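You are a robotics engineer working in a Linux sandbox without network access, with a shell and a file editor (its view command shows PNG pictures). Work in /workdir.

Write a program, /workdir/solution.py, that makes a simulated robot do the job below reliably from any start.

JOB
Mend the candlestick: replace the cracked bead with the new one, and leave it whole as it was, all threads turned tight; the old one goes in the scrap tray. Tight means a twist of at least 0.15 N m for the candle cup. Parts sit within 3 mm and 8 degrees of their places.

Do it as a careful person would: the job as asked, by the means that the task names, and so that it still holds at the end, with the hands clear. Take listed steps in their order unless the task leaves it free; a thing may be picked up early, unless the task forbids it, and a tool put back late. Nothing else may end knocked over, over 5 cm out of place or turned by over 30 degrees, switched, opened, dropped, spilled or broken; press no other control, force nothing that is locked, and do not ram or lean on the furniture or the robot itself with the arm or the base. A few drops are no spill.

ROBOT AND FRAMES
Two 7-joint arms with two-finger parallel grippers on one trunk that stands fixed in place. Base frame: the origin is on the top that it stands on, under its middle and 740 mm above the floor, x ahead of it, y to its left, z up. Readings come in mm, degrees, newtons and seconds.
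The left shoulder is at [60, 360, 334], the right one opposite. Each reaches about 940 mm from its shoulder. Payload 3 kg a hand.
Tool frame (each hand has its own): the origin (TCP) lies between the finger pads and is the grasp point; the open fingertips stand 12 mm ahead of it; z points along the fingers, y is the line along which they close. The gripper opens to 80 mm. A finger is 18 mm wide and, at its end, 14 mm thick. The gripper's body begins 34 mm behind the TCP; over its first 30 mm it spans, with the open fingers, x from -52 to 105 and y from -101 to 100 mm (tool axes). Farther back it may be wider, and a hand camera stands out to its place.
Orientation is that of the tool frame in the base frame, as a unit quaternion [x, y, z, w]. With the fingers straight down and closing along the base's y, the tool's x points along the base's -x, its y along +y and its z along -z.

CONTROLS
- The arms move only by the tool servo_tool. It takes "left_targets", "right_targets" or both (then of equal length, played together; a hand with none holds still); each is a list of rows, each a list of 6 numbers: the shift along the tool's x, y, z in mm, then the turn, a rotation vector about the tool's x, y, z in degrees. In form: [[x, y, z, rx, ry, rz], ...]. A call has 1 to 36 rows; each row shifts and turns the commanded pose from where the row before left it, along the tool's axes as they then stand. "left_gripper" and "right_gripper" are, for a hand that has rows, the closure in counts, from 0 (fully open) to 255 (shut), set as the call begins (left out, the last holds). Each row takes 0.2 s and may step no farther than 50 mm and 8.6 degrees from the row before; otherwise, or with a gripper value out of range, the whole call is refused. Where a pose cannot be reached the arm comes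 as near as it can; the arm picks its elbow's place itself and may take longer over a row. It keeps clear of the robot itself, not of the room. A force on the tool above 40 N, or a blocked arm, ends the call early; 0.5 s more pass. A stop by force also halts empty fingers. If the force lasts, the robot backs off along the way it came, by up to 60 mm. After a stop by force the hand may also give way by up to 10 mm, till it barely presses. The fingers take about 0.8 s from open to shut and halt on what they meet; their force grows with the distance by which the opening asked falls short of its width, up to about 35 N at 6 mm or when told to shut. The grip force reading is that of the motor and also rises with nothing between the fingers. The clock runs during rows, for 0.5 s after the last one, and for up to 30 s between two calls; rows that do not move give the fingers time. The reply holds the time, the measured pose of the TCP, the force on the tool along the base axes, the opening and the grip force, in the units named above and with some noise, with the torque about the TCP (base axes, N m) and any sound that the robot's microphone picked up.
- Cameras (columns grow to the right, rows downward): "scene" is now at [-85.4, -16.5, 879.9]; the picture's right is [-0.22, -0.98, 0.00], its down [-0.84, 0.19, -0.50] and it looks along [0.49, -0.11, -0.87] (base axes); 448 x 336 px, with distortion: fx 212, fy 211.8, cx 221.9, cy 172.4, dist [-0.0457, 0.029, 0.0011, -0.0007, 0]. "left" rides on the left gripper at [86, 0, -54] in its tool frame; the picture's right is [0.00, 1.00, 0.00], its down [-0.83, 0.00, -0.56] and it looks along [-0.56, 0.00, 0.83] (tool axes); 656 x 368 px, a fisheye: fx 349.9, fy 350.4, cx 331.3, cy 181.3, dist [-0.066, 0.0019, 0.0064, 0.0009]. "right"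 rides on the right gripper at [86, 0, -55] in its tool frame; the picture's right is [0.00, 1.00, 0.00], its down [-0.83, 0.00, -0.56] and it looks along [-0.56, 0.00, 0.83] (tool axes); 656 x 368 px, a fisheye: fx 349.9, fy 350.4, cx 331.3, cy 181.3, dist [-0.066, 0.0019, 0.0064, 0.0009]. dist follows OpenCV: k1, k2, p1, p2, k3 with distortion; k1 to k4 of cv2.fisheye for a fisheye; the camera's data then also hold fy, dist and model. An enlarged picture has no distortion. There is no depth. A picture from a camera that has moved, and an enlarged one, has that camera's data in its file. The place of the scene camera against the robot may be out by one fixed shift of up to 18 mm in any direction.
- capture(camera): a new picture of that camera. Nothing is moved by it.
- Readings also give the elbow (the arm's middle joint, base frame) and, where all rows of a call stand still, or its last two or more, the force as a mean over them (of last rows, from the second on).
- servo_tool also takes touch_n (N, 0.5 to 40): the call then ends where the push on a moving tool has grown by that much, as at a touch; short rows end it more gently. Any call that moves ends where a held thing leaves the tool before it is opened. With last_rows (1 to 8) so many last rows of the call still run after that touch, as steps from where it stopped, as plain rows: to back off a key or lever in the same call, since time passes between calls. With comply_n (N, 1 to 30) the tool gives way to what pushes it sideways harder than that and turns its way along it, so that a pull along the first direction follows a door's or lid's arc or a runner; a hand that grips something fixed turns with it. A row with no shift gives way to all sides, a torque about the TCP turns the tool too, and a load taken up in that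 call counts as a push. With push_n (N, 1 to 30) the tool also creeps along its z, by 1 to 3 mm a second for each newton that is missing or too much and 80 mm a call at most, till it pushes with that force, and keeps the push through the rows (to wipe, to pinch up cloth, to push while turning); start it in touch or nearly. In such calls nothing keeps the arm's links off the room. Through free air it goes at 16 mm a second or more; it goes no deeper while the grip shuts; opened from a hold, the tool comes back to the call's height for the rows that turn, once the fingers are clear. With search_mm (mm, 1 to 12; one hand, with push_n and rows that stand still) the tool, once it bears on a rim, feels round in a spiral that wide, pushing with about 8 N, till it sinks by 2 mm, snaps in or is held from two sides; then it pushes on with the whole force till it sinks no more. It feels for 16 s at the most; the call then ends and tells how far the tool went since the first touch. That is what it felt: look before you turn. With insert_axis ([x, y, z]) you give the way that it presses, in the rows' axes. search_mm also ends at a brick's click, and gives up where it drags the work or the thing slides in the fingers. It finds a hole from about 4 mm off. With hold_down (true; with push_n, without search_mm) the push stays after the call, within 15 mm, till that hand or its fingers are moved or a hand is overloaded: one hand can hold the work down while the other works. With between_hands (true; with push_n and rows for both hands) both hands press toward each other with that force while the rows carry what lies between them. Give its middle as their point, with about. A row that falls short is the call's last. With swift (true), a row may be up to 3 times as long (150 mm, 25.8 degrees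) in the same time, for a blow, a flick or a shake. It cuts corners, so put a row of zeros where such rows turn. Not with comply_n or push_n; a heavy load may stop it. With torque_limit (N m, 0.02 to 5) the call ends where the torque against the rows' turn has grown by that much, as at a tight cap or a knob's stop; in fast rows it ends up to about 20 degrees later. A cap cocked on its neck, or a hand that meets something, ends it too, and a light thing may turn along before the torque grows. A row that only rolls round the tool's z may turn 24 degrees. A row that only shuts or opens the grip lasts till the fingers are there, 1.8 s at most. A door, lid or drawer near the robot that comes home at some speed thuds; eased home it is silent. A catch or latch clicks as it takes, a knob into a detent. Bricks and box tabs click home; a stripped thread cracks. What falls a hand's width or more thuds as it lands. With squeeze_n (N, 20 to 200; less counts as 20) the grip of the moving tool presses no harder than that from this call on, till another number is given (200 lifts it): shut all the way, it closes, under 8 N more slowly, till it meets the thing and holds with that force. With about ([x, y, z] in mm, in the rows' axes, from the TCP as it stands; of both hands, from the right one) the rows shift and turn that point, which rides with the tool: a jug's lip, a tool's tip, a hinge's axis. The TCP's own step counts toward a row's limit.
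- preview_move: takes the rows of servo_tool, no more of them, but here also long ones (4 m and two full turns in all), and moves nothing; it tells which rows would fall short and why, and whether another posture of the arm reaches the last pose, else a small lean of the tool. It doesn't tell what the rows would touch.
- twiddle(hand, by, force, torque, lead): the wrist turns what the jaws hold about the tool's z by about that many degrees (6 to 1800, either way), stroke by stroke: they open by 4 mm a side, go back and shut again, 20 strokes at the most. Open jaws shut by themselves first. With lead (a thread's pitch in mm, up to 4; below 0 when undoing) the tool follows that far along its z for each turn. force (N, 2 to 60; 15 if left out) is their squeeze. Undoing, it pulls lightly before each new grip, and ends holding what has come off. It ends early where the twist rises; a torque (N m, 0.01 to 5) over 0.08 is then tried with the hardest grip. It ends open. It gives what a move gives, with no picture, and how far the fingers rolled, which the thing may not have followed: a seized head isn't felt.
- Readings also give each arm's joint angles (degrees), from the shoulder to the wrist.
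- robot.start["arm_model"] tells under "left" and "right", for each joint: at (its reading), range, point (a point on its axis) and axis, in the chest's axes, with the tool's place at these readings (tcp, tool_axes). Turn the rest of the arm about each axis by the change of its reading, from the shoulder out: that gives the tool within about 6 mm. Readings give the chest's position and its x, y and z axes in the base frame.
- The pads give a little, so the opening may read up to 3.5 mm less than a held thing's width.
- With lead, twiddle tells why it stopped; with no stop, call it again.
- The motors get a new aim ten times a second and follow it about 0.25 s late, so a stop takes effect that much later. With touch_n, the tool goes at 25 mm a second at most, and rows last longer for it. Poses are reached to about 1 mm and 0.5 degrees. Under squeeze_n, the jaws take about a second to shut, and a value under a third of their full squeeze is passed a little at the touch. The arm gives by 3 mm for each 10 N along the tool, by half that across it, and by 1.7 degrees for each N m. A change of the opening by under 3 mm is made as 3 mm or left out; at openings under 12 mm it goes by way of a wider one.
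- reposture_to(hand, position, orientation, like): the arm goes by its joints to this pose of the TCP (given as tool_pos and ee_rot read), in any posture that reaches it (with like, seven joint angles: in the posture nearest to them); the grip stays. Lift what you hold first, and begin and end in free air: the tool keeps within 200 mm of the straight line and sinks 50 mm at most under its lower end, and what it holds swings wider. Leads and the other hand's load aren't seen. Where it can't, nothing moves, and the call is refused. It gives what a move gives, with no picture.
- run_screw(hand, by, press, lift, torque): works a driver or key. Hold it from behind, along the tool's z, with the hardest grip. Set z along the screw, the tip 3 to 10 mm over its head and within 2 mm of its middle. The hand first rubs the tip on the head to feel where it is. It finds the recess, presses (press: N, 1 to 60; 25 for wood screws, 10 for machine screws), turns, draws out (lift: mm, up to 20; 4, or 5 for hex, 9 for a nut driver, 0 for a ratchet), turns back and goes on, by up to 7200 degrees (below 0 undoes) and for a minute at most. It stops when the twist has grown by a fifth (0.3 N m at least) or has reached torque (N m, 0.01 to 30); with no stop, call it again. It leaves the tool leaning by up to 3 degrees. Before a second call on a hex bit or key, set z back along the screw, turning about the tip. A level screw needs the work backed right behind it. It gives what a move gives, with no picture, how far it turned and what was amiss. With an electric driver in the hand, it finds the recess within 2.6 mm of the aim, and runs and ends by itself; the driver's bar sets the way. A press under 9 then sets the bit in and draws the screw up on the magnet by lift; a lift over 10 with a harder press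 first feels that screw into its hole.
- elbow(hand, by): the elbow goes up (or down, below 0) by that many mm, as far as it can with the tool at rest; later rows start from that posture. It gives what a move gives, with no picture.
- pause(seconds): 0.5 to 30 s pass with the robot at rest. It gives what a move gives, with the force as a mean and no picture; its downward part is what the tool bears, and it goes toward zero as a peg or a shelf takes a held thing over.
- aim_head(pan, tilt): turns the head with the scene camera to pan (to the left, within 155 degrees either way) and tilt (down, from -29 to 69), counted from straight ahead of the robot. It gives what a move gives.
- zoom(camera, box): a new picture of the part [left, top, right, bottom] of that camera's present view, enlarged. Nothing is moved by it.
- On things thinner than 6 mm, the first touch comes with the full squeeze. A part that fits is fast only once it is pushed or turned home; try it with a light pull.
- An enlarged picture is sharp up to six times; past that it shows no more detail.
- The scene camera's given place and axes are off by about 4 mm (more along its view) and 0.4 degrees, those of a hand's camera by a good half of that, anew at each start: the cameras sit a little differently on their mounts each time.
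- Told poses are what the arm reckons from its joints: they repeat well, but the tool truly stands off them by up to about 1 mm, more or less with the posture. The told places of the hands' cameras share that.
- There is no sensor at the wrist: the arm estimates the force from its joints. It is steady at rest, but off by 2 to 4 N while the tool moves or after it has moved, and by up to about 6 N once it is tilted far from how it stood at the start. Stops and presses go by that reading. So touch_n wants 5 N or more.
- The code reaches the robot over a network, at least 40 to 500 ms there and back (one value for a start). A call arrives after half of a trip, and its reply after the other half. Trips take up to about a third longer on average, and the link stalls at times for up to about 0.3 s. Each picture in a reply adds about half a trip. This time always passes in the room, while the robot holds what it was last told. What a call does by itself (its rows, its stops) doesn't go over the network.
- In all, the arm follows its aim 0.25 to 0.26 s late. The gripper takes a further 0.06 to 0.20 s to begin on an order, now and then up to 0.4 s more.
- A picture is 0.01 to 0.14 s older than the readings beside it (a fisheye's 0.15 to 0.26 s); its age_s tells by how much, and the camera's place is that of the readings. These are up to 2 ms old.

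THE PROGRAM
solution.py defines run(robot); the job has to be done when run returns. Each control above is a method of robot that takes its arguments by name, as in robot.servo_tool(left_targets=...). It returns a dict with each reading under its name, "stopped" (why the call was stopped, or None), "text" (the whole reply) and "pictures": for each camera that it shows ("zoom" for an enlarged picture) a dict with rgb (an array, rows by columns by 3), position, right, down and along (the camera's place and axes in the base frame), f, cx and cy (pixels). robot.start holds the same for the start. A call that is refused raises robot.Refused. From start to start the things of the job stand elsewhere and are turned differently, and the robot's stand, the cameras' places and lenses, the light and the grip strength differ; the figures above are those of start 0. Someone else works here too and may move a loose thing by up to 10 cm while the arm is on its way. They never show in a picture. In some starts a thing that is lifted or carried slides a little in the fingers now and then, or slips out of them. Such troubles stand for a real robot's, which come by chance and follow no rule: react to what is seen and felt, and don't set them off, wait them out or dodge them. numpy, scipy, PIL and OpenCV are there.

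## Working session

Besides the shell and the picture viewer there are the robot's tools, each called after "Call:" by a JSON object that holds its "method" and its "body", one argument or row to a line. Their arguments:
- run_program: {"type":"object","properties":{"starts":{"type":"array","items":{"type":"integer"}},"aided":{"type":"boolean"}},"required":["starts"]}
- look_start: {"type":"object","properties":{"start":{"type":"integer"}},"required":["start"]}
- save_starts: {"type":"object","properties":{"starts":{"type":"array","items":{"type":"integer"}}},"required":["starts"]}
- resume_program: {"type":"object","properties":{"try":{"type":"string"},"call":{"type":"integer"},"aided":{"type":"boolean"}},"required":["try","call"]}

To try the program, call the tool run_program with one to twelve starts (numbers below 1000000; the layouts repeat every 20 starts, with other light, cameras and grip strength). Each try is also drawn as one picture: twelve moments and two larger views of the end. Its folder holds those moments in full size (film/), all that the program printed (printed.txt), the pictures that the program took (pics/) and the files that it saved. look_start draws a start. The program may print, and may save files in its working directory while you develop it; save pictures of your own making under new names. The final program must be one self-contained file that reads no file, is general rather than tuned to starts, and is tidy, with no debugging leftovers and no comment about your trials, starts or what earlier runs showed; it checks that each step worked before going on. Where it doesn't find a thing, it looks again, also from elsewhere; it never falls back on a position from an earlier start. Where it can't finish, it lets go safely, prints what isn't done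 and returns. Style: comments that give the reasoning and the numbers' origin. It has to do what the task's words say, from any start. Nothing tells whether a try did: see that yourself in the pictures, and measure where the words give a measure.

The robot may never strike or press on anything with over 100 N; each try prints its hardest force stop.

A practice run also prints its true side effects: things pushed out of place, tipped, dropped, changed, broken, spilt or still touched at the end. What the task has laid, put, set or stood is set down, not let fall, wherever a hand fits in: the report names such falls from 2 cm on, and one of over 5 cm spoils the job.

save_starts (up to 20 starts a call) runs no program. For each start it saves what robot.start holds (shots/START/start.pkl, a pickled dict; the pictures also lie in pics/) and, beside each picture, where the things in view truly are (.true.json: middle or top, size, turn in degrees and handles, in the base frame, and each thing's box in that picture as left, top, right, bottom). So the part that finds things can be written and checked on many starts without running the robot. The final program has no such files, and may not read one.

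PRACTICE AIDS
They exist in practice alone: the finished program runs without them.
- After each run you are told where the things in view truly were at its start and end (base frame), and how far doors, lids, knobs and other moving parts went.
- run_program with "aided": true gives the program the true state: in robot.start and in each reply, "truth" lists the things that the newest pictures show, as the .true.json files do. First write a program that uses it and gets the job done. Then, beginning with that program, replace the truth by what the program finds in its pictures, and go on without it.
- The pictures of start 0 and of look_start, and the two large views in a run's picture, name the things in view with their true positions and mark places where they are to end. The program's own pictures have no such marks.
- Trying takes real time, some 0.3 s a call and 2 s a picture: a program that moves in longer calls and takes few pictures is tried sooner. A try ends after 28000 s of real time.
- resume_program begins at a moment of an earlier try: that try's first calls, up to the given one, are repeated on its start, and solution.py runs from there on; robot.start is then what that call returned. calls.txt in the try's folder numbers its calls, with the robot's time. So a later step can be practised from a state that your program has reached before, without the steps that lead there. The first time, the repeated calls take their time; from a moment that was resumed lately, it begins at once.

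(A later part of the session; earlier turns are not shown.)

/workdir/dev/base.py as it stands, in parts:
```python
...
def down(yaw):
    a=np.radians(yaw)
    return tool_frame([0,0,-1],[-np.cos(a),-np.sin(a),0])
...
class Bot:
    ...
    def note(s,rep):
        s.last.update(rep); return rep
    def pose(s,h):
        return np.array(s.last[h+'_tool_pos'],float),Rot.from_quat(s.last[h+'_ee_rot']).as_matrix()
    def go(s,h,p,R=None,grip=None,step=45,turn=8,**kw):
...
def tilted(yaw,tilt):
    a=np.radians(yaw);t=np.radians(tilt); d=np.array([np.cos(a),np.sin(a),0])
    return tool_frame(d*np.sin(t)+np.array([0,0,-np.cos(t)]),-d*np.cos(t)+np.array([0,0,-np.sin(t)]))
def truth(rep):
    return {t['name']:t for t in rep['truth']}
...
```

Call:
{"method": "run_program", "body": {
  "starts": [0],
  "aided": true
}}

```text
start 0: the program ran to its end; ended at 35 s after 31 calls; force stops 0; side effects: cs cup is still touched; picture: runs/005_start0/film.png
truly, at the start (base frame, mm): candlestick foot middle [407.0, -84.0, 70.0], turned 126.0 degrees; large teal bead middle [407.0, -84.0, 41.0], turned 126.0 degrees; large cream bead middle [407.0, -84.0, 66.0], turned 126.0 degrees; new bead middle [300.0, -305.0, 20.0], turned 119.0 degrees; large yellow bead middle [407.0, -84.0, 118.0], turned 126.0 degrees; candle cup middle [407.0, -84.0, 149.0], turned 126.0 degrees; cracked bead middle [407.0, -84.0, 90.0], turned 126.0 degrees; scrap top [413.0, 116.0, 4.0], turned 129.0 degrees; scrap tray middle [413.0, 116.0, 11.0], turned 129.0 degrees
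truly, at the end (base frame, mm): candlestick foot middle [409.0, -86.0, 70.0], turned 117.0 degrees; large teal bead middle [409.0, -86.0, 41.0], turned 117.0 degrees; large cream bead middle [409.0, -86.0, 66.0], turned 118.0 degrees; new bead middle [300.0, -305.0, 20.0], turned 119.0 degrees; large yellow bead middle [409.0, -86.0, 118.0], turned 118.0 degrees; candle cup middle [409.0, -86.0, 149.0], turned 151.0 degrees; cracked bead middle [409.0, -86.0, 90.0], turned 118.0 degrees; scrap top [413.0, 116.0, 4.0], turned 129.0 degrees; scrap tray middle [413.0, 116.0, 11.0], turned 129.0 degrees; spares tray middle [300.0, -305.0, 11.0], turned 119.0 degrees
7.1, 5.6]
right_elbow: [157.1, -351.0, 645.9]
left joints allow a turn about the tool's z of: [220.0, -150.0]
chest position: [-0.0, -0.1, 333.9]
chest axes: [[1.0, 0.0, 0.0003], [0.0, 1.0, -0.0001], [-0.0003, 0.0001, 1.0]]
head pan, tilt: [-12.5, 59.9]
-4p 22.0 [409.8, -85.3, 160.9] [0.9, 1.3, 19.5] [0.16, -0.23, -0.11] 27.3 35.0 -17.9 cand:[410.0, -85.0, 70.0],117.0,0 cand:[410.0, -85.0, 149.0],100.0,0 None []
-4p 23.0 [409.8, -85.4, 160.8] [1.6, 2.3, 20.2] [0.02, -0.22, -0.07] 27.2 34.9 -14.2 cand:[410.0, -85.0, 70.0],117.0,0 cand:[410.0, -85.0, 149.0],103.0,0 None []
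-4p 24.1 [409.8, -85.4, 160.7] [1.6, 0.4, 20.4] [0.1, -0.09, -0.08] 27.2 35.5 -10.4 cand:[410.0, -85.0, 70.0],117.0,0 cand:[410.0, -85.0, 149.0],107.0,0 None []
-4p 25.1 [409.8, -85.4, 160.7] [1.0, 2.1, 20.9] [-0.05, -0.09, -0.02] 27.2 35.3 -6.5 cand:[410.0, -85.0, 70.0],117.0,0 cand:[410.0, -86.0, 149.0],111.0,0 None []
-4p 26.1 [409.8, -85.4, 160.7] [3.2, 1.8, 20.3] [0.14, 0.1, -0.01] 27.2 35.1 -2.9 cand:[410.0, -85.0, 70.0],117.0,0 cand:[410.0, -86.0, 149.0],115.0,0 None []
-4p 27.1 [409.8, -85.4, 160.7] [0.7, 0.6, 21.2] [0.11, -0.09, -0.04] 27.2 34.7 1.2 cand:[410.0, -86.0, 70.0],117.0,0 cand:[410.0, -86.0, 149.0],119.0,0 None []
-4p 28.1 [409.8, -85.3, 160.7] [2.2, 0.8, 18.7] [0.02, 0.05, -0.07] 27.2 34.9 4.8 cand:[409.0, -86.0, 70.0],117.0,0 cand:[409.0, -86.0, 149.0],123.0,0 None []
-4p 29.0 [409.8, -85.3, 160.6] [0.7, -0.8, 20.5] [0.47, -0.12, -0.11] 27.2 34.9 8.6 cand:[409.0, -86.0, 70.0],117.0,0 cand:[409.0, -86.0, 149.0],127.0,0 None []
-4p 29.9 [409.8, -85.3, 160.6] [1.6, -1.1, 19.8] [0.5, 0.01, -0.05] 27.2 34.9 12.8 cand:[409.0, -86.0, 70.0],117.0,0 cand:[409.0, -86.0, 149.0],131.0,0 None []
-4p 30.9 [409.8, -85.3, 160.6] [3.5, 2.4, 20.4] [0.11, 0.12, 0.04] 27.2 34.6 16.6 cand:[409.0, -86.0, 70.0],117.0,0 cand:[409.0, -86.0, 149.0],135.0,0 None []
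-4p 31.9 [409.8, -85.3, 160.6] [2.0, -0.1, 21.1] [0.35, 0.02, 0.01] 27.2 35.3 20.2 cand:[409.0, -86.0, 70.0],117.0,0 cand:[409.0, -86.0, 149.0],139.0,0 None []
-4p 32.9 [409.8, -85.2, 160.6] [0.9, -0.1, 17.9] [0.29, -0.21, 0.05] 27.2 34.9 24.2 cand:[409.0, -86.0, 70.0],117.0,0 cand:[409.0, -86.0, 149.0],143.0,0 None []
-4p 33.9 [409.9, -85.2, 160.6] [1.8, 0.6, 20.0] [0.35, -0.11, 0.17] 27.2 35.3 27.9 cand:[409.0, -86.0, 70.0],117.0,0 cand:[409.0, -86.0, 149.0],147.0,0 None []
-4p 34.8 [409.9, -85.2, 160.6] [1.2, 0.7, 20.6] [0.21, -0.15, 0.08] 27.2 35.1 31.8 cand:[409.0, -86.0, 70.0],117.0,0 cand:[409.0, -86.0, 149.0],151.0,0 None []
```

```bash
cd /workdir; cat $(ls -d runs/* | tail -1)/printed.txt | head -16
```

```text
time_s: 4.4 | tool_pos: [407.3, -83.8, 161.0] | ee_rot: [0.439, 0.898, -0.002, 0.0] | wrist_force: [-0.9, -1.3, 1.7] | torque: [0.14, -0.25, 0.07] | gripper_width: 79.9 | grip_force: 0.0 | joint angles: [30.6, 17.7, 21.5, 124.2, -9.8, 39.6, 6.6] | elbow: [191.0, 248.0, 612.1] | left joints allow a turn about the tool's z of: [250.0, -120.0]
rest 6.5 [407.1, -83.8, 161.5] [-0.1, -0.9, 1.7] [0.14, -0.16, 0.04] 79.9 0.0 6.6 cand:[407.0, -84.0, 70.0],126.0,0 cand:[407.0, -84.0, 149.0],126.0,0 None ['left_mean force', 'right_mean force']
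shut 9.2 [407.2, -83.8, 161.5] [-0.1, 0.4, 1.8] [0.06, -0.21, 0.03] 27.2 35.0 6.6 cand:[407.0, -84.0, 70.0],126.0,0 cand:[407.0, -84.0, 149.0],126.0,0 None ['left_mean force', 'right_mean force']
+3 10.1 [407.2, -83.8, 161.5] [-1.4, -0.7, 2.1] [0.13, -0.28, 0.18] 27.2 35.3 4.1 cand:[407.0, -84.0, 70.0],126.0,0 cand:[407.0, -84.0, 149.0],123.0,0 None []
+3 11.1 [407.2, -83.8, 161.4] [-0.4, -0.6, 1.7] [-0.01, -0.26, 0.21] 27.2 35.4 1.3 cand:[407.0, -84.0, 70.0],126.0,0 cand:[407.0, -84.0, 149.0],120.0,0 None []
+3 12.1 [407.2, -83.8, 161.4] [0.1, -0.1, 1.5] [0.02, -0.29, 0.16] 27.2 35.3 -1.5 cand:[407.0, -84.0, 70.0],125.0,0 cand:[407.0, -84.0, 149.0],117.0,0 None []
+3 13.1 [407.2, -83.9, 161.4] [0.2, 0.0, 1.0] [0.05, -0.19, 0.19] 27.2 34.9 -4.5 cand:[407.0, -84.0, 70.0],123.0,0 cand:[407.0, -84.0, 149.0],114.0,0 None []
+3 14.1 [407.3, -83.7, 161.4] [-1.1, -0.2, 2.3] [0.13, -0.3, 0.09] 27.2 35.1 -7.3 cand:[407.0, -84.0, 70.0],122.0,0 cand:[407.0, -84.0, 149.0],111.0,0 None []
push 16.0 [407.6, -84.1, 161.5] [-3.7, 4.8, 19.7] [0.24, -0.01, 0.02] 27.2 35.0 -7.4 cand:[407.0, -84.0, 70.0],122.0,0 cand:[407.0, -84.0, 149.0],111.0,0 None ['left_mean force', 'right_mean force']
+3p 17.0 [408.9, -84.2, 161.5] [-0.8, 2.5, 18.0] [0.36, 0.06, 0.04] 27.2 34.7 -9.8 cand:[408.0, -84.0, 70.0],120.0,0 cand:[408.0, -84.0, 149.0],108.0,0 None []
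+3p 18.0 [409.3, -84.7, 161.4] [1.1, 4.8, 20.1] [0.06, 0.2, 0.06] 27.3 35.1 -12.7 cand:[409.0, -85.0, 70.0],119.0,0 cand:[409.0, -85.0, 149.0],105.0,0 None []
+3p 19.1 [409.8, -85.3, 161.0] [2.0, 1.5, 19.0] [0.03, -0.14, 0.07] 27.3 35.6 -15.4 cand:[410.0, -85.0, 70.0],117.0,0 cand:[410.0, -85.0, 149.0],103.0,0 None []
+3p 20.1 [409.8, -85.3, 161.0] [1.2, -0.2, 18.1] [0.21, -0.14, 0.1] 27.3 35.1 -18.1 cand:[410.0, -85.0, 70.0],117.0,0 cand:[410.0, -85.0, 149.0],100.0,0 None []
+3p 21.1 [409.8, -85.4, 161.0] [1.4, 1.5, 21.1] [0.12, -0.02, 0.16] 27.3 35.3 -21.0 cand:[410.0, -85.0, 70.0],117.0,0 cand:[410.0, -85.0, 149.0],97.0,0 None []
time_s: 21.1
left_tool_pos: [409.8, -85.4, 161.0]
```

```bash
cd /workdir && cat > dev/e4.py <<'EOF'
def st(rep):
    T=truth(rep)
    f,c=T['candlestick foot'],T['candle cup']
    return f"foot {f['centre'][:2]} {f['yaw']} t{f['tilt']} cup z{c['centre'][2]} {c['yaw']} rel {(c['yaw']-f['yaw']+180)%360-180}"
def run(robot):
    b=Bot(robot)
    T=truth(robot.start)
    c=np.array(T['candlestick foot']['centre']); c[2]=0
    yaw=np.degrees(np.arctan2(c[1]-360,c[0]-60))
    b.go('left',c+[0,0,230],down(yaw+90))
    r=b.go('left',c+[0,0,161],down(yaw+90),step=15)
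    r=b.go('right',c+[130,-130,260],tilted(135,50))
    robot.capture(camera='right')
    Z=[0]*6
    def show(tag,r):
        print(tag,r['time_s'],r['left_tool_pos'],r['left_wrist_force'],r['left_torque'],st(r),r['stopped'] or '',r.get('sound',''))
    show('rest',robot.pause(seconds=1))
    r=robot.servo_tool(left_targets=[Z],left_gripper=255); show('shut',r)
    r=robot.servo_tool(left_targets=[Z]*6,push_n=28); show('push',r)
    for i in range(20):
        r=robot.servo_tool(left_targets=[[0,0,0,0,0,3]]*2,push_n=28); show('+6p',r)
    r=robot.servo_tool(left_targets=[Z],left_gripper=0); show('open',r)
EOF
cat dev/base.py dev/e4.py > solution.py
```

```text
(no output)
```

Call:
{"method": "run_program", "body": {
  "starts": [0],
  "aided": true
}}

```text
start 0: the program ran to its end; ended at 40 s after 28 calls; force stops 0; side effects: none; picture: runs/006_start0/film.png
truly, at the start (base frame, mm): candlestick foot middle [407.0, -84.0, 70.0], turned 126.0 degrees; large teal bead middle [407.0, -84.0, 41.0], turned 126.0 degrees; large cream bead middle [407.0, -84.0, 66.0], turned 126.0 degrees; new bead middle [300.0, -305.0, 20.0], turned 119.0 degrees; large yellow bead middle [407.0, -84.0, 118.0], turned 126.0 degrees; candle cup middle [407.0, -84.0, 149.0], turned 126.0 degrees; cracked bead middle [407.0, -84.0, 90.0], turned 126.0 degrees; scrap top [413.0, 116.0, 4.0], turned 129.0 degrees; scrap tray middle [413.0, 116.0, 11.0], turned 129.0 degrees
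truly, at the end (base frame, mm): candlestick foot middle [411.0, -87.0, 70.0], turned 68.0 degrees; large teal bead middle [411.0, -87.0, 41.0], turned 68.0 degrees; large cream bead middle [411.0, -87.0, 66.0], turned 67.0 degrees; new bead middle [300.0, -305.0, 20.0], turned 119.0 degrees; large yellow bead middle [411.0, -87.0, 118.0], turned 67.0 degrees; candle cup middle [411.0, -87.0, 149.0], turned 21.0 degrees; cracked bead middle [411.0, -87.0, 90.0], turned 67.0 degrees; scrap top [413.0, 116.0, 4.0], turned 129.0 degrees; scrap tray middle [413.0, 116.0, 11.0], turned 129.0 degrees; spares tray middle [300.0, -305.0, 11.0], turned 119.0 degrees
.0  
+6p 16.8 [410.5, -83.7, 158.7] [-1.6, 8.2, 25.8] [0.42, 0.2, -0.06] foot [410.0, -84.0] 122.0 t0 cup z149.0 114.0 rel -8.0  
+6p 17.9 [411.3, -84.3, 158.8] [-1.2, 4.2, 28.6] [0.59, 0.25, 0.15] foot [411.0, -85.0] 121.0 t0 cup z149.0 109.0 rel -12.0  
+6p 19.1 [411.3, -84.4, 158.8] [-0.4, 5.4, 27.8] [0.37, 0.15, 0.3] foot [411.0, -85.0] 121.0 t0 cup z149.0 103.0 rel -18.0  
+6p 20.3 [411.4, -84.6, 158.7] [-1.7, 3.9, 29.1] [0.71, 0.11, 0.34] foot [411.0, -85.0] 120.0 t0 cup z149.0 97.0 rel -23.0  
+6p 21.4 [411.3, -85.7, 158.6] [0.2, 2.4, 26.5] [0.56, 0.37, 0.42] foot [411.0, -86.0] 119.0 t0 cup z149.0 91.0 rel -28.0  
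+6p 22.6 [411.3, -85.8, 158.6] [-1.3, 2.5, 28.7] [0.58, 0.2, 0.49] foot [411.0, -86.0] 118.0 t0 cup z149.0 86.0 rel -32.0  
+6p 23.7 [410.6, -86.6, 158.6] [-2.0, -0.8, 28.1] [0.65, 0.15, 0.46] foot [410.0, -87.0] 116.0 t0 cup z149.0 80.0 rel -36.0  
+6p 24.9 [410.0, -86.6, 158.6] [-3.2, 1.3, 27.5] [0.43, 0.04, 0.47] foot [409.0, -87.0] 113.0 t0 cup z149.0 74.0 rel -39.0  
+6p 26.1 [410.2, -86.3, 158.6] [-1.7, 0.0, 25.7] [0.67, 0.21, 0.58] foot [410.0, -87.0] 109.0 t0 cup z149.0 69.0 rel -40.0  
+6p 27.3 [410.5, -86.4, 158.6] [-2.5, 0.2, 29.1] [0.48, 0.09, 0.43] foot [410.0, -87.0] 104.0 t0 cup z149.0 64.0 rel -40.0  
+6p 28.4 [410.4, -87.0, 158.6] [-1.2, -0.9, 28.5] [0.19, 0.18, 0.46] foot [410.0, -87.0] 100.0 t0 cup z149.0 58.0 rel -42.0  
+6p 29.6 [410.5, -86.6, 158.6] [-1.8, -1.3, 28.7] [0.44, 0.14, 0.58] foot [410.0, -87.0] 96.0 t0 cup z149.0 53.0 rel -43.0  
+6p 30.8 [410.6, -87.1, 158.6] [-0.5, 1.3, 28.9] [0.17, 0.08, 0.67] foot [410.0, -87.0] 92.0 t0 cup z149.0 48.0 rel -44.0  
+6p 31.9 [410.1, -87.1, 158.5] [1.3, -3.2, 26.7] [0.3, 0.29, 0.58] foot [410.0, -87.0] 88.0 t0 cup z149.0 43.0 rel -45.0  
+6p 33.1 [409.6, -87.2, 158.5] [-3.7, -0.7, 28.8] [0.3, 0.16, 0.64] foot [409.0, -87.0] 84.0 t0 cup z149.0 39.0 rel -45.0  
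+6p 34.3 [410.1, -86.8, 158.5] [-3.6, 0.3, 29.2] [0.21, 0.2, 0.62] foot [410.0, -87.0] 80.0 t0 cup z149.0 34.0 rel -46.0  
+6p 35.5 [410.0, -86.8, 158.5] [-4.7, -0.2, 28.3] [0.23, 0.14, 0.52] foot [410.0, -87.0] 77.0 t0 cup z149.0 31.0 rel -46.0  
+6p 36.6 [410.3, -87.1, 158.5] [1.0, -0.7, 26.4] [0.29, 0.37, 0.49] foot [410.0, -88.0] 72.0 t0 cup z149.0 26.0 rel -46.0  
+6p 37.8 [410.3, -87.3, 158.5] [-2.7, 0.5, 29.2] [0.18, 0.31, 0.51] foot [410.0, -88.0] 68.0 t0 cup z149.0 21.0 rel -47.0  
open 39.6 [411.1, -86.8, 158.4] [-0.6, -0.9, 0.9] [0.22, -0.18, -0.06] foot [411.0, -87.0] 68.0 t0 cup z149.0 21.0 rel -47.0
```

```bash
cd /workdir; d=$(ls -d runs/* | tail -1); head -4 $d/printed.txt; cp $(ls $d/pics/*right.png | tail -1) pics/m.png
```

```text
rest 10.9 [408.2, -83.7, 161.4] [0.1, -1.9, 1.0] [0.18, -0.22, 0.11] foot [407.0, -84.0] 126.0 t0 cup z149.0 126.0 rel 0.0  
shut 12.5 [407.9, -83.5, 161.3] [-1.7, 0.0, 1.0] [0.21, -0.24, 0.09] foot [407.0, -84.0] 126.0 t0 cup z149.0 126.0 rel 0.0  
push 14.5 [408.7, -84.1, 159.6] [-6.7, 7.7, 26.7] [0.26, -0.01, 0.05] foot [408.0, -85.0] 126.0 t0 cup z149.0 126.0 rel 0.0  
+6p 15.6 [409.1, -84.0, 159.4] [-5.5, 7.1, 26.5] [0.36, 0.1, -0.02] foot [408.0, -84.0] 125.0 t0 cup z149.0 120.0 rel -5.0  
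```

View /workdir/pics/m.png

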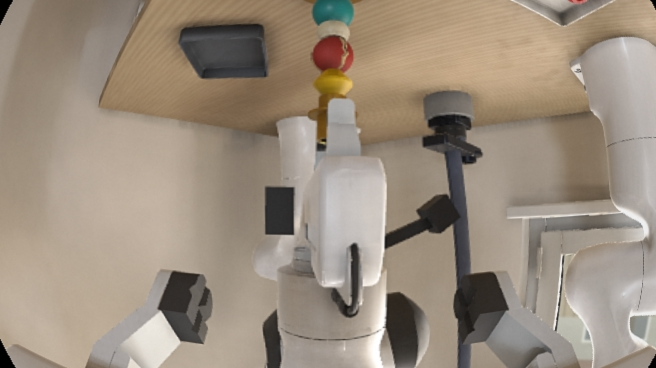

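```bash
cd /workdir
cat > dev/e5.py <<'EOF'
def st(rep):
    T=truth(rep); o=''
    for n in ['candlestick foot','candle cup','large yellow bead','cracked bead']:
        if n in T: o+=f" {n.split()[-2][:4]} {T[n]['centre']} y{T[n]['yaw']} t{T[n]['tilt']}"
    return o
def run(robot):
    b=Bot(robot)
    T=truth(robot.start)
    c=np.array(T['candlestick foot']['centre']); c[2]=0
    yaw=np.degrees(np.arctan2(c[1]-360,c[0]-60))
    b.go('left',c+[0,0,230],down(yaw))
    r=b.go('left',c+[0,0,161],down(yaw),step=15)
    robot.capture(camera='left')
    Z=[0]*6
    def show(tag,r):
        b.note(r); print(tag,r['time_s'],r['left_tool_pos'],r['left_wrist_force'],r['left_torque'],r['left_gripper_width'],st(r),r['stopped'] or '',{k:r[k] for k in r if k not in robot.start and 'allow' not in k and 'mean' not in k})
    for i in range(12):
        r=robot.twiddle(hand='left',by=-360,lead=-1.0); show('tw',r)
        if r['left_gripper_width']<30: break
    print(r['text'])
    r=b.go('left',b.pose('left')[0]+[0,0,25],step=5); show('up',r)
    robot.capture(camera='left')
EOF
cat dev/base.py dev/e5.py > solution.py
```

```text
(no output)
```

Call:
{"method": "run_program", "body": {
  "starts": [0],
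  "aided": true
}}

```text
start 0: the program ran to its end; ended at 435 s after 17 calls; force stops 0; side effects: none; picture: runs/007_start0/film.png
truly, at the start (base frame, mm): candlestick foot middle [407.0, -84.0, 70.0], turned 126.0 degrees; large teal bead middle [407.0, -84.0, 41.0], turned 126.0 degrees; large cream bead middle [407.0, -84.0, 66.0], turned 126.0 degrees; new bead middle [300.0, -305.0, 20.0], turned 119.0 degrees; large yellow bead middle [407.0, -84.0, 118.0], turned 126.0 degrees; candle cup middle [407.0, -84.0, 149.0], turned 126.0 degrees; cracked bead middle [407.0, -84.0, 90.0], turned 126.0 degrees; scrap top [413.0, 116.0, 4.0], turned 129.0 degrees; scrap tray middle [413.0, 116.0, 11.0], turned 129.0 degrees
truly, at the end (base frame, mm): candlestick foot middle [407.0, -66.0, 70.0], turned -49.0 degrees; large teal bead middle [407.0, -65.0, 41.0], turned -51.0 degrees; large cream bead middle [407.0, -65.0, 66.0], turned -52.0 degrees; new bead middle [300.0, -305.0, 20.0], turned 119.0 degrees; large yellow bead middle [407.0, -65.0, 118.0], turned -52.0 degrees; candle cup middle [352.0, -41.0, 20.0], turned 137.0 degrees; cracked bead middle [407.0, -65.0, 90.0], turned -52.0 degrees; scrap top [413.0, 116.0, 4.0], turned 129.0 degrees; scrap tray middle [413.0, 116.0, 11.0], turned 129.0 degrees; spares tray middle [300.0, -305.0, 11.0], turned 119.0 degrees
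ingers rolled': -360.0, 'strokes': 4}
tw 292.8 [406.6, -78.0, 168.4] [-0.4, 0.6, 3.2] [0.02, -0.07, 0.03] 41.4  cand [408.0, -80.0, 70.0] y-148.0 t0 cand [408.0, -80.0, 155.0] y114.0 t0 yell [408.0, -80.0, 118.0] y-148.0 t0 crac [408.0, -80.0, 90.0] y-148.0 t0  {'fingers rolled': -360.0, 'strokes': 5}
tw 327.2 [403.8, -76.4, 169.2] [-1.4, -0.9, 2.4] [0.19, -0.23, 0.14] 41.4  cand [406.0, -80.0, 70.0] y-148.0 t0 cand [406.0, -80.0, 155.0] y114.0 t0 yell [406.0, -80.0, 118.0] y-148.0 t0 crac [406.0, -80.0, 90.0] y-148.0 t0  {'fingers rolled': -360.0, 'strokes': 4}
tw 362.5 [402.4, -73.4, 169.6] [-1.3, -0.8, 2.6] [0.18, -0.31, 0.02] 41.4  cand [406.0, -79.0, 70.0] y-149.0 t0 cand [406.0, -79.0, 155.0] y113.0 t0 yell [406.0, -79.0, 118.0] y-149.0 t0 crac [406.0, -79.0, 90.0] y-149.0 t0  {'fingers rolled': -360.0, 'strokes': 4}
tw 396.7 [401.2, -71.7, 169.8] [-0.7, -0.7, 2.6] [0.3, -0.13, 0.0] 41.4  cand [406.0, -78.0, 70.0] y-150.0 t0 cand [406.0, -78.0, 155.0] y112.0 t0 yell [407.0, -78.0, 118.0] y-150.0 t0 crac [407.0, -78.0, 90.0] y-150.0 t0  {'fingers rolled': -360.0, 'strokes': 4}
tw 433.0 [403.0, -69.6, 168.6] [0.4, -0.5, 1.6] [0.24, -0.24, 0.09] 0.0  cand [407.0, -66.0, 70.0] y-49.0 t0 cand [352.0, -41.0, 20.0] y137.0 t56 yell [407.0, -65.0, 118.0] y-52.0 t0 crac [407.0, -65.0, 90.0] y-52.0 t0 the grip shut on nothing {'heard': 'thud', 'fingers rolled': -280.0, 'strokes': 3}
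time_s: 433.0
left_tool_pos: [403.0, -69.6, 168.6]
left_ee_rot: [0.91, 0.415, 0.004, 0.011]
left_wrist_force: [0.4, -0.5, 1.6]
left_mean force: [0.34, -0.52, 1.65]
left_torque: [0.24, -0.24, 0.09]
left_gripper_width: 0.0
left_grip_force: 0.1
left_joint angles: [18.1, 16.0, 33.2, 127.7, -14.2, 38.3, -69.6]
left_elbow: [192.1, 269.0, 618.9]
right_tool_pos: [628.0, -305.1, 365.1]
right_ee_rot: [0.0, 1.0, 0.0, 0.0]
right_wrist_force: [0.2, 0.0, 0.3]
right_mean force: [0.19, 0.17, 0.34]
right_torque: [0.0, -0.04, -0.03]
right_gripper_width: 79.9
right_grip_force: 0.1
right_joint angles: [3.7, 2.6, 1.9, 110.3, -0.1, 67.1, 5.6]
right_elbow: [155.9, -351.1, 646.1]
chest position: [0.1, -0.1, 333.9]
chest axes: [[1.0, 0.0, 0.0], [0.0, 1.0, 0.0], [0.0, 0.0, 1.0]]
head pan, tilt: [-12.5, 59.9]
heard: thud
fingers rolled: -280.0
strokes: 3
stopped: the grip shut on nothing
up 434.7 [402.4, -69.7, 193.8] [-0.1, -0.5, 0.1] [0.27, -0.26, -0.02] 0.0  cand [407.0, -66.0, 70.0] y-49.0 t0 cand [352.0, -41.0, 20.0] y137.0 t56 yell [407.0, -65.0, 118.0] y-52.0 t0 crac [407.0, -65.0, 90.0] y-52.0 t0  {}
```

```bash
cd /workdir; d=$(ls -d runs/* | tail -1); head -4 $d/printed.txt; cat $d/calls.txt; cp $(ls $d/pics/*left.png | tail -1) pics/m.png
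```

```text
tw 40.3 [406.8, -83.5, 161.5] [0.5, -0.8, 0.6] [0.35, -0.05, 0.05] 42.3  cand [407.0, -84.0, 70.0] y135.0 t0 cand [407.0, -84.0, 150.0] y125.0 t0 yell [407.0, -84.0, 118.0] y135.0 t0 crac [407.0, -84.0, 90.0] y135.0 t0  {'fingers rolled': -360.0, 'strokes': 4}
tw 74.7 [407.8, -82.9, 162.2] [0.5, -1.8, 1.9] [0.38, -0.22, 0.23] 42.3  cand [407.0, -83.0, 70.0] y137.0 t0 cand [407.0, -83.0, 151.0] y125.0 t0 yell [407.0, -83.0, 118.0] y137.0 t0 crac [407.0, -83.0, 90.0] y137.0 t0  {'fingers rolled': -360.0, 'strokes': 4}
tw 108.6 [408.7, -82.5, 163.0] [-0.9, -0.6, 2.4] [0.15, -0.08, 0.08] 42.3  cand [408.0, -82.0, 70.0] y139.0 t0 cand [408.0, -82.0, 152.0] y125.0 t0 yell [408.0, -83.0, 118.0] y140.0 t0 crac [408.0, -83.0, 90.0] y139.0 t0  {'fingers rolled': -360.0, 'strokes': 4}
tw 143.4 [408.6, -81.2, 165.0] [0.8, -1.1, 1.8] [0.28, 0.09, 0.09] 42.1  cand [409.0, -82.0, 70.0] y141.0 t0 cand [409.0, -82.0, 153.0] y125.0 t0 yell [409.0, -82.0, 118.0] y141.0 t0 crac [409.0, -82.0, 90.0] y141.0 t0  {'fingers rolled': -360.0, 'strokes': 4}
1 2.7 s servo_tool
2 4.5 s servo_tool
3 4.8 s capture
4 40.3 s twiddle
5 74.7 s twiddle
6 108.6 s twiddle
7 143.4 s twiddle
8 178.0 s twiddle
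9 212.9 s twiddle
10 248.6 s twiddle
11 292.8 s twiddle
12 327.2 s twiddle
13 362.5 s twiddle
14 396.7 s twiddle
15 433.0 s twiddle
16 434.7 s servo_tool
17 435.0 s capture
```

View /workdir/pics/m.png

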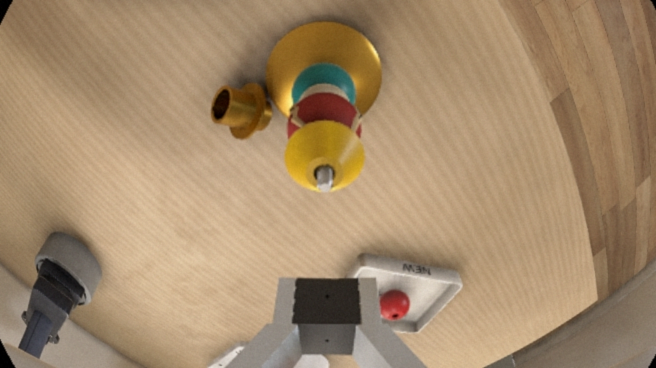

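```bash
cd /workdir; d=$(ls -d runs/* | tail -1); head -12 $d/printed.txt | sed 's/yell.*crac[^{]*//' | cut -c1-260
```

```text
tw 40.3 [406.8, -83.5, 161.5] [0.5, -0.8, 0.6] [0.35, -0.05, 0.05] 42.3  cand [407.0, -84.0, 70.0] y135.0 t0 cand [407.0, -84.0, 150.0] y125.0 t0 {'fingers rolled': -360.0, 'strokes': 4}
tw 74.7 [407.8, -82.9, 162.2] [0.5, -1.8, 1.9] [0.38, -0.22, 0.23] 42.3  cand [407.0, -83.0, 70.0] y137.0 t0 cand [407.0, -83.0, 151.0] y125.0 t0 {'fingers rolled': -360.0, 'strokes': 4}
tw 108.6 [408.7, -82.5, 163.0] [-0.9, -0.6, 2.4] [0.15, -0.08, 0.08] 42.3  cand [408.0, -82.0, 70.0] y139.0 t0 cand [408.0, -82.0, 152.0] y125.0 t0 {'fingers rolled': -360.0, 'strokes': 4}
tw 143.4 [408.6, -81.2, 165.0] [0.8, -1.1, 1.8] [0.28, 0.09, 0.09] 42.1  cand [409.0, -82.0, 70.0] y141.0 t0 cand [409.0, -82.0, 153.0] y125.0 t0 {'fingers rolled': -360.0, 'strokes': 4}
tw 178.0 [409.4, -81.1, 166.1] [0.9, -1.1, 0.6] [0.31, 0.02, 0.16] 42.1  cand [409.0, -82.0, 70.0] y142.0 t0 cand [409.0, -82.0, 154.0] y124.0 t0 {'fingers rolled': -360.0, 'strokes': 4}
tw 212.9 [409.8, -81.1, 167.2] [0.6, -0.7, 2.0] [0.32, -0.04, 0.03] 42.1  cand [410.0, -82.0, 70.0] y143.0 t0 cand [410.0, -82.0, 155.0] y123.0 t0 {'fingers rolled': -360.0, 'strokes': 4}
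tw 248.6 [409.0, -79.6, 168.2] [-0.8, 0.1, 0.6] [0.23, -0.24, 0.08] 42.4  cand [409.0, -80.0, 70.0] y-147.0 t0 cand [409.0, -80.0, 155.0] y115.0 t0 {'fingers rolled': -360.0, 'strokes': 4}
tw 292.8 [406.6, -78.0, 168.4] [-0.4, 0.6, 3.2] [0.02, -0.07, 0.03] 41.4  cand [408.0, -80.0, 70.0] y-148.0 t0 cand [408.0, -80.0, 155.0] y114.0 t0 {'fingers rolled': -360.0, 'strokes': 5}
tw 327.2 [403.8, -76.4, 169.2] [-1.4, -0.9, 2.4] [0.19, -0.23, 0.14] 41.4  cand [406.0, -80.0, 70.0] y-148.0 t0 cand [406.0, -80.0, 155.0] y114.0 t0 {'fingers rolled': -360.0, 'strokes': 4}
tw 362.5 [402.4, -73.4, 169.6] [-1.3, -0.8, 2.6] [0.18, -0.31, 0.02] 41.4  cand [406.0, -79.0, 70.0] y-149.0 t0 cand [406.0, -79.0, 155.0] y113.0 t0 {'fingers rolled': -360.0, 'strokes': 4}
tw 396.7 [401.2, -71.7, 169.8] [-0.7, -0.7, 2.6] [0.3, -0.13, 0.0] 41.4  cand [406.0, -78.0, 70.0] y-150.0 t0 cand [406.0, -78.0, 155.0] y112.0 t0 {'fingers rolled': -360.0, 'strokes': 4}
tw 433.0 [403.0, -69.6, 168.6] [0.4, -0.5, 1.6] [0.24, -0.24, 0.09] 0.0  cand [407.0, -66.0, 70.0] y-49.0 t0 cand [352.0, -41.0, 20.0] y137.0 t56 {'heard': 'thud', 'fingers rolled': -280.0, 'strokes': 3}
```

```bash
cd /workdir
cat >> dev/base.py <<'EOF'
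Z=[0]*6
def st(rep,names=('candlestick foot','candle cup')):
    T=truth(rep); o=''
    for n in names:
        if n in T: o+=f" {n.replace('large ','')[:9][-4:]}{[int(v) for v in T[n]['centre']]} y{T[n]['yaw']:.0f} t{T[n]['tilt']}"
    return o
def roll_rows(p0,R0,p1,R1,deg):
    n=int(np.ceil(abs(deg)/23.5)); rows=[]
    fix=Rot.from_matrix(R0.T@R1).as_rotvec()
    rows.append([*(R0.T@(p1-p0)),*np.degrees(fix)])
    return [[float(v) for v in r] for r in rows]+[[0,0,0,0,0,deg/n]]*n
def yaw_of(R): return np.degrees(np.arctan2(-R[1,0],-R[0,0]))
EOF
cat > dev/e6.py <<'EOF'
def run(robot):
    b=Bot(robot)
    T=truth(robot.start)
    c=np.array(T['candlestick foot']['centre']); c[2]=0
    yaw=np.degrees(np.arctan2(c[1]-360,c[0]-60))
    names=['candlestick foot','candle cup']
    def show(tag,r):
        b.note(r); print(tag,r['time_s'],r['left_tool_pos'],r.get('left_mean force',r['left_wrist_force']),r['left_torque'][2],r['left_gripper_width'],r['left_joint angles'][6],st(r,names),r['stopped'] or '',*[r[k] for k in r if k not in robot.start and 'allow' not in k and 'mean' not in k])
    def roll(deg,z,grip=None,**kw):
        p,R=b.pose('left'); rows=roll_rows(p,R,c+[0,0,z],down(yaw_of(R)),deg)
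        if grip is not None: kw['left_gripper']=grip
        return b.note(robot.servo_tool(left_targets=rows,**kw))
    b.go('left',c+[0,0,230],down(yaw))
    r=b.go('left',c+[0,0,161],down(yaw),step=15,grip=110)
    robot.capture(camera='left')
    z=161
    for i in range(10):
        r=roll(b.last['left_joint angles'][6]+180,z,110)
        r=b.note(robot.servo_tool(left_targets=[Z],left_gripper=255))
        if i==0:
            r=b.note(robot.servo_tool(left_targets=[Z]*2+[[0,0,0,0,0,-10]]*5,push_n=15)); show('break',r)
            r=roll(-220,z+0.5)
        else: r=roll(-270,z+0.3)
        show(f's{i}',r); z=min(z+0.75,167)
        if i>=6:
            r=b.note(robot.servo_tool(left_targets=[[0,0,-1,0,0,0]]*3+[Z]*3)); show('  pull',r)
            r=b.note(robot.servo_tool(left_targets=[[0,0,1,0,0,0]]*3+[Z]*3)); show('  back',r)
        if i<9: r=b.note(robot.servo_tool(left_targets=[Z],left_gripper=110))
    r=b.go('left',c+[0,0,190],step=5); show('up',r)
    r=b.go('left',c+[0,0,195],down(yaw)); robot.capture(camera='left')
    s=c+[-110,60,0]
    r=b.go('left',s+[0,0,195],down(yaw+90)); r=b.go('left',s+[0,0,50])
    r=b.go('left',s+[0,0,25],touch_n=5); show('set',r)
    r=b.go('left',b.pose('left')[0],grip=60); r=b.go('left',s+[0,0,195]); robot.capture(camera='left')
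    names=['candlestick foot','large yellow bead']
    r=b.go('left',c+[0,0,195],down(yaw)); r=b.go('left',c+[0,0,119],step=20); robot.capture(camera='left')
    r=robot.servo_tool(left_targets=[Z],left_gripper=255); show('yel',r)
    r=b.go('left',c+[0,0,165],step=8); show('up',r); robot.capture(camera='left'); robot.zoom(camera='left',box=[200,140,460,368])
    s=c+[-130,-50,0]
    r=b.go('left',s+[0,0,165],down(yaw+60)); r=b.go('left',s+[0,0,25])
    r=b.go('left',s+[0,0,8],touch_n=5); show('set',r)
    r=b.go('left',b.pose('left')[0],grip=30); r=b.go('left',s+[0,0,165]); robot.capture(camera='left')
    names=['candlestick foot','large yellow bead','cracked bead']
    r=b.go('left',c+[0,0,165],down(yaw)); r=b.go('left',c+[0,0,115],step=20); robot.capture(camera='left')
    r=b.go('left',c+[0,0,88],touch_n=5); show('palm',r); robot.capture(camera='left')
EOF
cat dev/base.py dev/e6.py > solution.py
```

```text
(no output)
```

Call:
{"method": "run_program", "body": {
  "starts": [0],
  "aided": true
}}

```text
start 0: the program ran to its end; ended at 162 s after 78 calls; force stops 0; side effects: cs foot is still touched; picture: runs/008_start0/film.png
truly, at the start (base frame, mm): candlestick foot middle [407.0, -84.0, 70.0], turned 126.0 degrees; large teal bead middle [407.0, -84.0, 41.0], turned 126.0 degrees; large cream bead middle [407.0, -84.0, 66.0], turned 126.0 degrees; new bead middle [300.0, -305.0, 20.0], turned 119.0 degrees; large yellow bead middle [407.0, -84.0, 118.0], turned 126.0 degrees; candle cup middle [407.0, -84.0, 149.0], turned 126.0 degrees; cracked bead middle [407.0, -84.0, 90.0], turned 126.0 degrees; scrap top [413.0, 116.0, 4.0], turned 129.0 degrees; scrap tray middle [413.0, 116.0, 11.0], turned 129.0 degrees
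truly, at the end (base frame, mm): candlestick foot middle [407.0, -84.0, 70.0], turned 60.0 degrees; large teal bead middle [407.0, -84.0, 41.0], turned 60.0 degrees; large cream bead middle [407.0, -84.0, 66.0], turned 60.0 degrees; new bead middle [300.0, -305.0, 20.0], turned 119.0 degrees; large yellow bead middle [276.0, -135.0, 12.0], turned 120.0 degrees; candle cup middle [297.0, -25.0, 19.0], turned -50.0 degrees; cracked bead middle [407.0, -84.0, 90.0], turned 60.0 degrees; scrap top [413.0, 116.0, 4.0], turned 129.0 degrees; scrap tray middle [413.0, 116.0, 11.0], turned 129.0 degrees; spares tray middle [300.0, -305.0, 11.0], turned 119.0 degrees
5] y37 t0 
s9 117.8 [406.8, -83.9, 167.3] [1.3, -0.9, 1.7] 0.05 27.3 89.8  esti[407, -84, 70] y60 t0 e cu[407, -84, 155] y-53 t0 
  pull 119.7 [406.7, -83.9, 170.2] [-0.06, -1.19, -0.86] -0.03 27.3 89.8  esti[407, -84, 70] y60 t0 e cu[407, -84, 158] y-53 t0 
  back 121.8 [406.5, -84.3, 167.5] [-0.24, -0.48, 2.0] 0.06 27.3 89.9  esti[407, -84, 70] y60 t0 e cu[407, -84, 155] y-53 t0 
up 123.5 [407.3, -83.7, 189.7] [-1.4, -0.5, -1.0] 0.1 27.3 89.3  esti[407, -84, 70] y60 t0 e cu[407, -84, 177] y-53 t0 
STOP stopped in row 1 (left hand): the force on the tool changed by as much as was asked; the commanded pose now lies on the row's line, as far along as the tool got
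set 133.5 [297.0, -24.5, 31.6] [0.0, -0.4, 0.6] 0.23 27.3 105.0  esti[407, -84, 70] y60 t0 e cu[297, -25, 19] y-50 t0 stopped in row 1 (left hand): the force on the tool changed by as much as was asked; the commanded pose now lies on the row's line, as far along as the tool got the force on the tool changed by as much as was asked; the commanded pose now lies on the row's line, as far along as the tool got
yel 143.8 [406.4, -83.7, 118.9] [-0.15, -0.26, 1.64] 0.19 31.9 6.3  esti[407, -84, 70] y60 t0 w be[406, -84, 118] y60 t0 
up 145.8 [407.4, -84.0, 164.7] [0.7, 0.3, 1.7] -0.04 31.9 4.7  esti[407, -84, 70] y60 t0 w be[407, -84, 164] y60 t0 
STOP stopped in row 1 (left hand): the force on the tool changed by as much as was asked; the commanded pose now lies on the row's line, as far along as the tool got
set 152.2 [276.9, -134.2, 13.1] [-0.1, -0.4, 2.0] 0.07 31.9 82.8  esti[407, -84, 70] y60 t0 w be[276, -135, 12] y120 t0 stopped in row 1 (left hand): the force on the tool changed by as much as was asked; the commanded pose now lies on the row's line, as far along as the tool got the force on the tool changed by as much as was asked; the commanded pose now lies on the row's line, as far along as the tool got
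STOP stopped in row 1 (left hand): the force on the tool changed by as much as was asked; the commanded pose now lies on the row's line, as far along as the tool got
palm 161.4 [407.2, -83.6, 104.4] [-0.5, 0.0, 2.4] 0.2 70.8 7.2  esti[407, -84, 70] y60 t0 w be[276, -135, 12] y120 t0 ed b[407, -84, 90] y60 t0 stopped in row 1 (left hand): the force on the tool changed by as much as was asked; the commanded pose now lies on the row's line, as far along as the tool got the force on the tool changed by as much as was asked; the commanded pose now lies on the row's line, as far along as the tool got
```

```bash
cd /workdir; d=$(ls -d runs/* | tail -1); head -8 $d/printed.txt; tail -3 $d/calls.txt; ls $d/pics/*.png
```

```text
break 11.6 [407.6, -83.8, 161.6] [0.8, 5.2, 15.4] 0.06 27.2 -121.0  esti[407, -84, 70] y126 t0 e cu[407, -84, 149] y176 t0 
s0 14.6 [407.0, -84.0, 161.9] [-1.0, 2.6, 15.2] 0.02 27.2 85.4  esti[407, -84, 70] y126 t0 e cu[407, -84, 150] y36 t0 
s1 24.8 [406.9, -83.8, 159.9] [-1.3, 1.0, -6.0] 0.06 40.9 91.0  esti[407, -84, 73] y9 t0 e cu[407, -84, 153] y-53 t0 
s2 34.4 [407.2, -84.7, 165.1] [-2.6, -1.2, 5.7] 0.15 27.2 89.6  esti[407, -85, 70] y10 t0 e cu[407, -85, 150] y-143 t0 
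s3 44.0 [407.4, -83.7, 162.5] [1.8, 0.7, -2.1] 0.0 27.3 90.4  esti[406, -84, 70] y22 t0 e cu[406, -85, 151] y127 t0 
s4 53.8 [407.8, -83.4, 164.7] [0.4, 2.4, 3.8] 0.11 27.3 90.4  esti[408, -83, 70] y29 t0 e cu[407, -84, 152] y37 t0 
s5 64.0 [406.6, -84.1, 164.4] [-0.3, -2.0, 0.1] 0.03 27.3 89.5  esti[407, -84, 70] y43 t0 e cu[407, -84, 153] y-53 t0 
s6 74.8 [407.3, -83.9, 165.7] [0.4, -1.0, 1.7] 0.13 27.3 90.4  esti[408, -84, 70] y52 t0 e cu[408, -84, 153] y-143 t0 
76 159.6 s capture
77 161.4 s servo_tool
78 161.6 s capture
runs/008_start0/pics/000_left.png
runs/008_start0/pics/000_right.png
runs/008_start0/pics/000_scene.png
runs/008_start0/pics/003_left.png
runs/008_start0/pics/074_left.png
runs/008_start0/pics/081_left.png
runs/008_start0/pics/085_left.png
runs/008_start0/pics/088_left.png
runs/008_start0/pics/089_zoom.png
runs/008_start0/pics/096_left.png
runs/008_start0/pics/100_left.png
runs/008_start0/pics/102_left.png
```

```bash
cd /workdir; d=runs/008_start0; sed -n 9,17p $d/printed.txt; cd $d/pics; python3 -c "
import cv2,numpy as np
a=[cv2.imread(f) for f in ['074_left.png','085_left.png','100_left.png','096_left.png']]
z=cv2.imread('089_zoom.png'); zz=np.zeros((736,z.shape[1],3),np.uint8); zz[:z.shape[0]]=z
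cv2.imwrite('/workdir/pics/m.png',np.hstack([np.vstack(a[:2]),np.vstack(a[2:]),zz]))"
```

```text
  pull 76.8 [406.9, -83.6, 166.9] [-0.71, -1.72, -2.67] 0.12 27.3 90.4  esti[407, -84, 71] y52 t0 e cu[407, -84, 154] y-143 t0 
  back 79.5 [406.7, -83.7, 165.7] [-1.79, -0.42, 0.34] 0.19 27.3 90.4  esti[407, -84, 70] y52 t0 e cu[407, -84, 153] y-143 t0 
s7 89.9 [407.2, -84.1, 167.0] [1.7, -0.6, 2.1] 0.02 27.3 89.9  esti[407, -85, 70] y59 t0 e cu[407, -85, 154] y127 t0 
  pull 91.8 [407.1, -84.0, 167.1] [1.5, -1.21, -3.47] 0.04 27.3 90.0  esti[407, -85, 70] y59 t0 e cu[407, -85, 154] y127 t0 
  back 93.8 [407.1, -84.0, 167.1] [0.65, -0.18, 1.87] 0.03 27.3 90.0  esti[407, -85, 70] y59 t0 e cu[407, -85, 154] y127 t0 
s8 103.7 [407.2, -83.8, 167.1] [0.1, -0.8, 1.3] 0.04 27.3 90.0  esti[407, -84, 70] y60 t0 e cu[407, -84, 155] y37 t0 
  pull 105.8 [407.1, -83.7, 167.7] [-0.41, -1.37, -5.87] 0.07 27.3 90.0  esti[407, -84, 70] y60 t0 e cu[407, -84, 155] y37 t0 
  back 107.8 [407.0, -83.8, 167.0] [-0.34, -0.3, 0.39] 0.11 27.3 90.0  esti[407, -84, 70] y60 t0 e cu[407, -84, 155] y37 t0 
s9 117.8 [406.8, -83.9, 167.3] [1.3, -0.9, 1.7] 0.05 27.3 89.8  esti[407, -84, 70] y60 t0 e cu[407, -84, 155] y-53 t0 
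```

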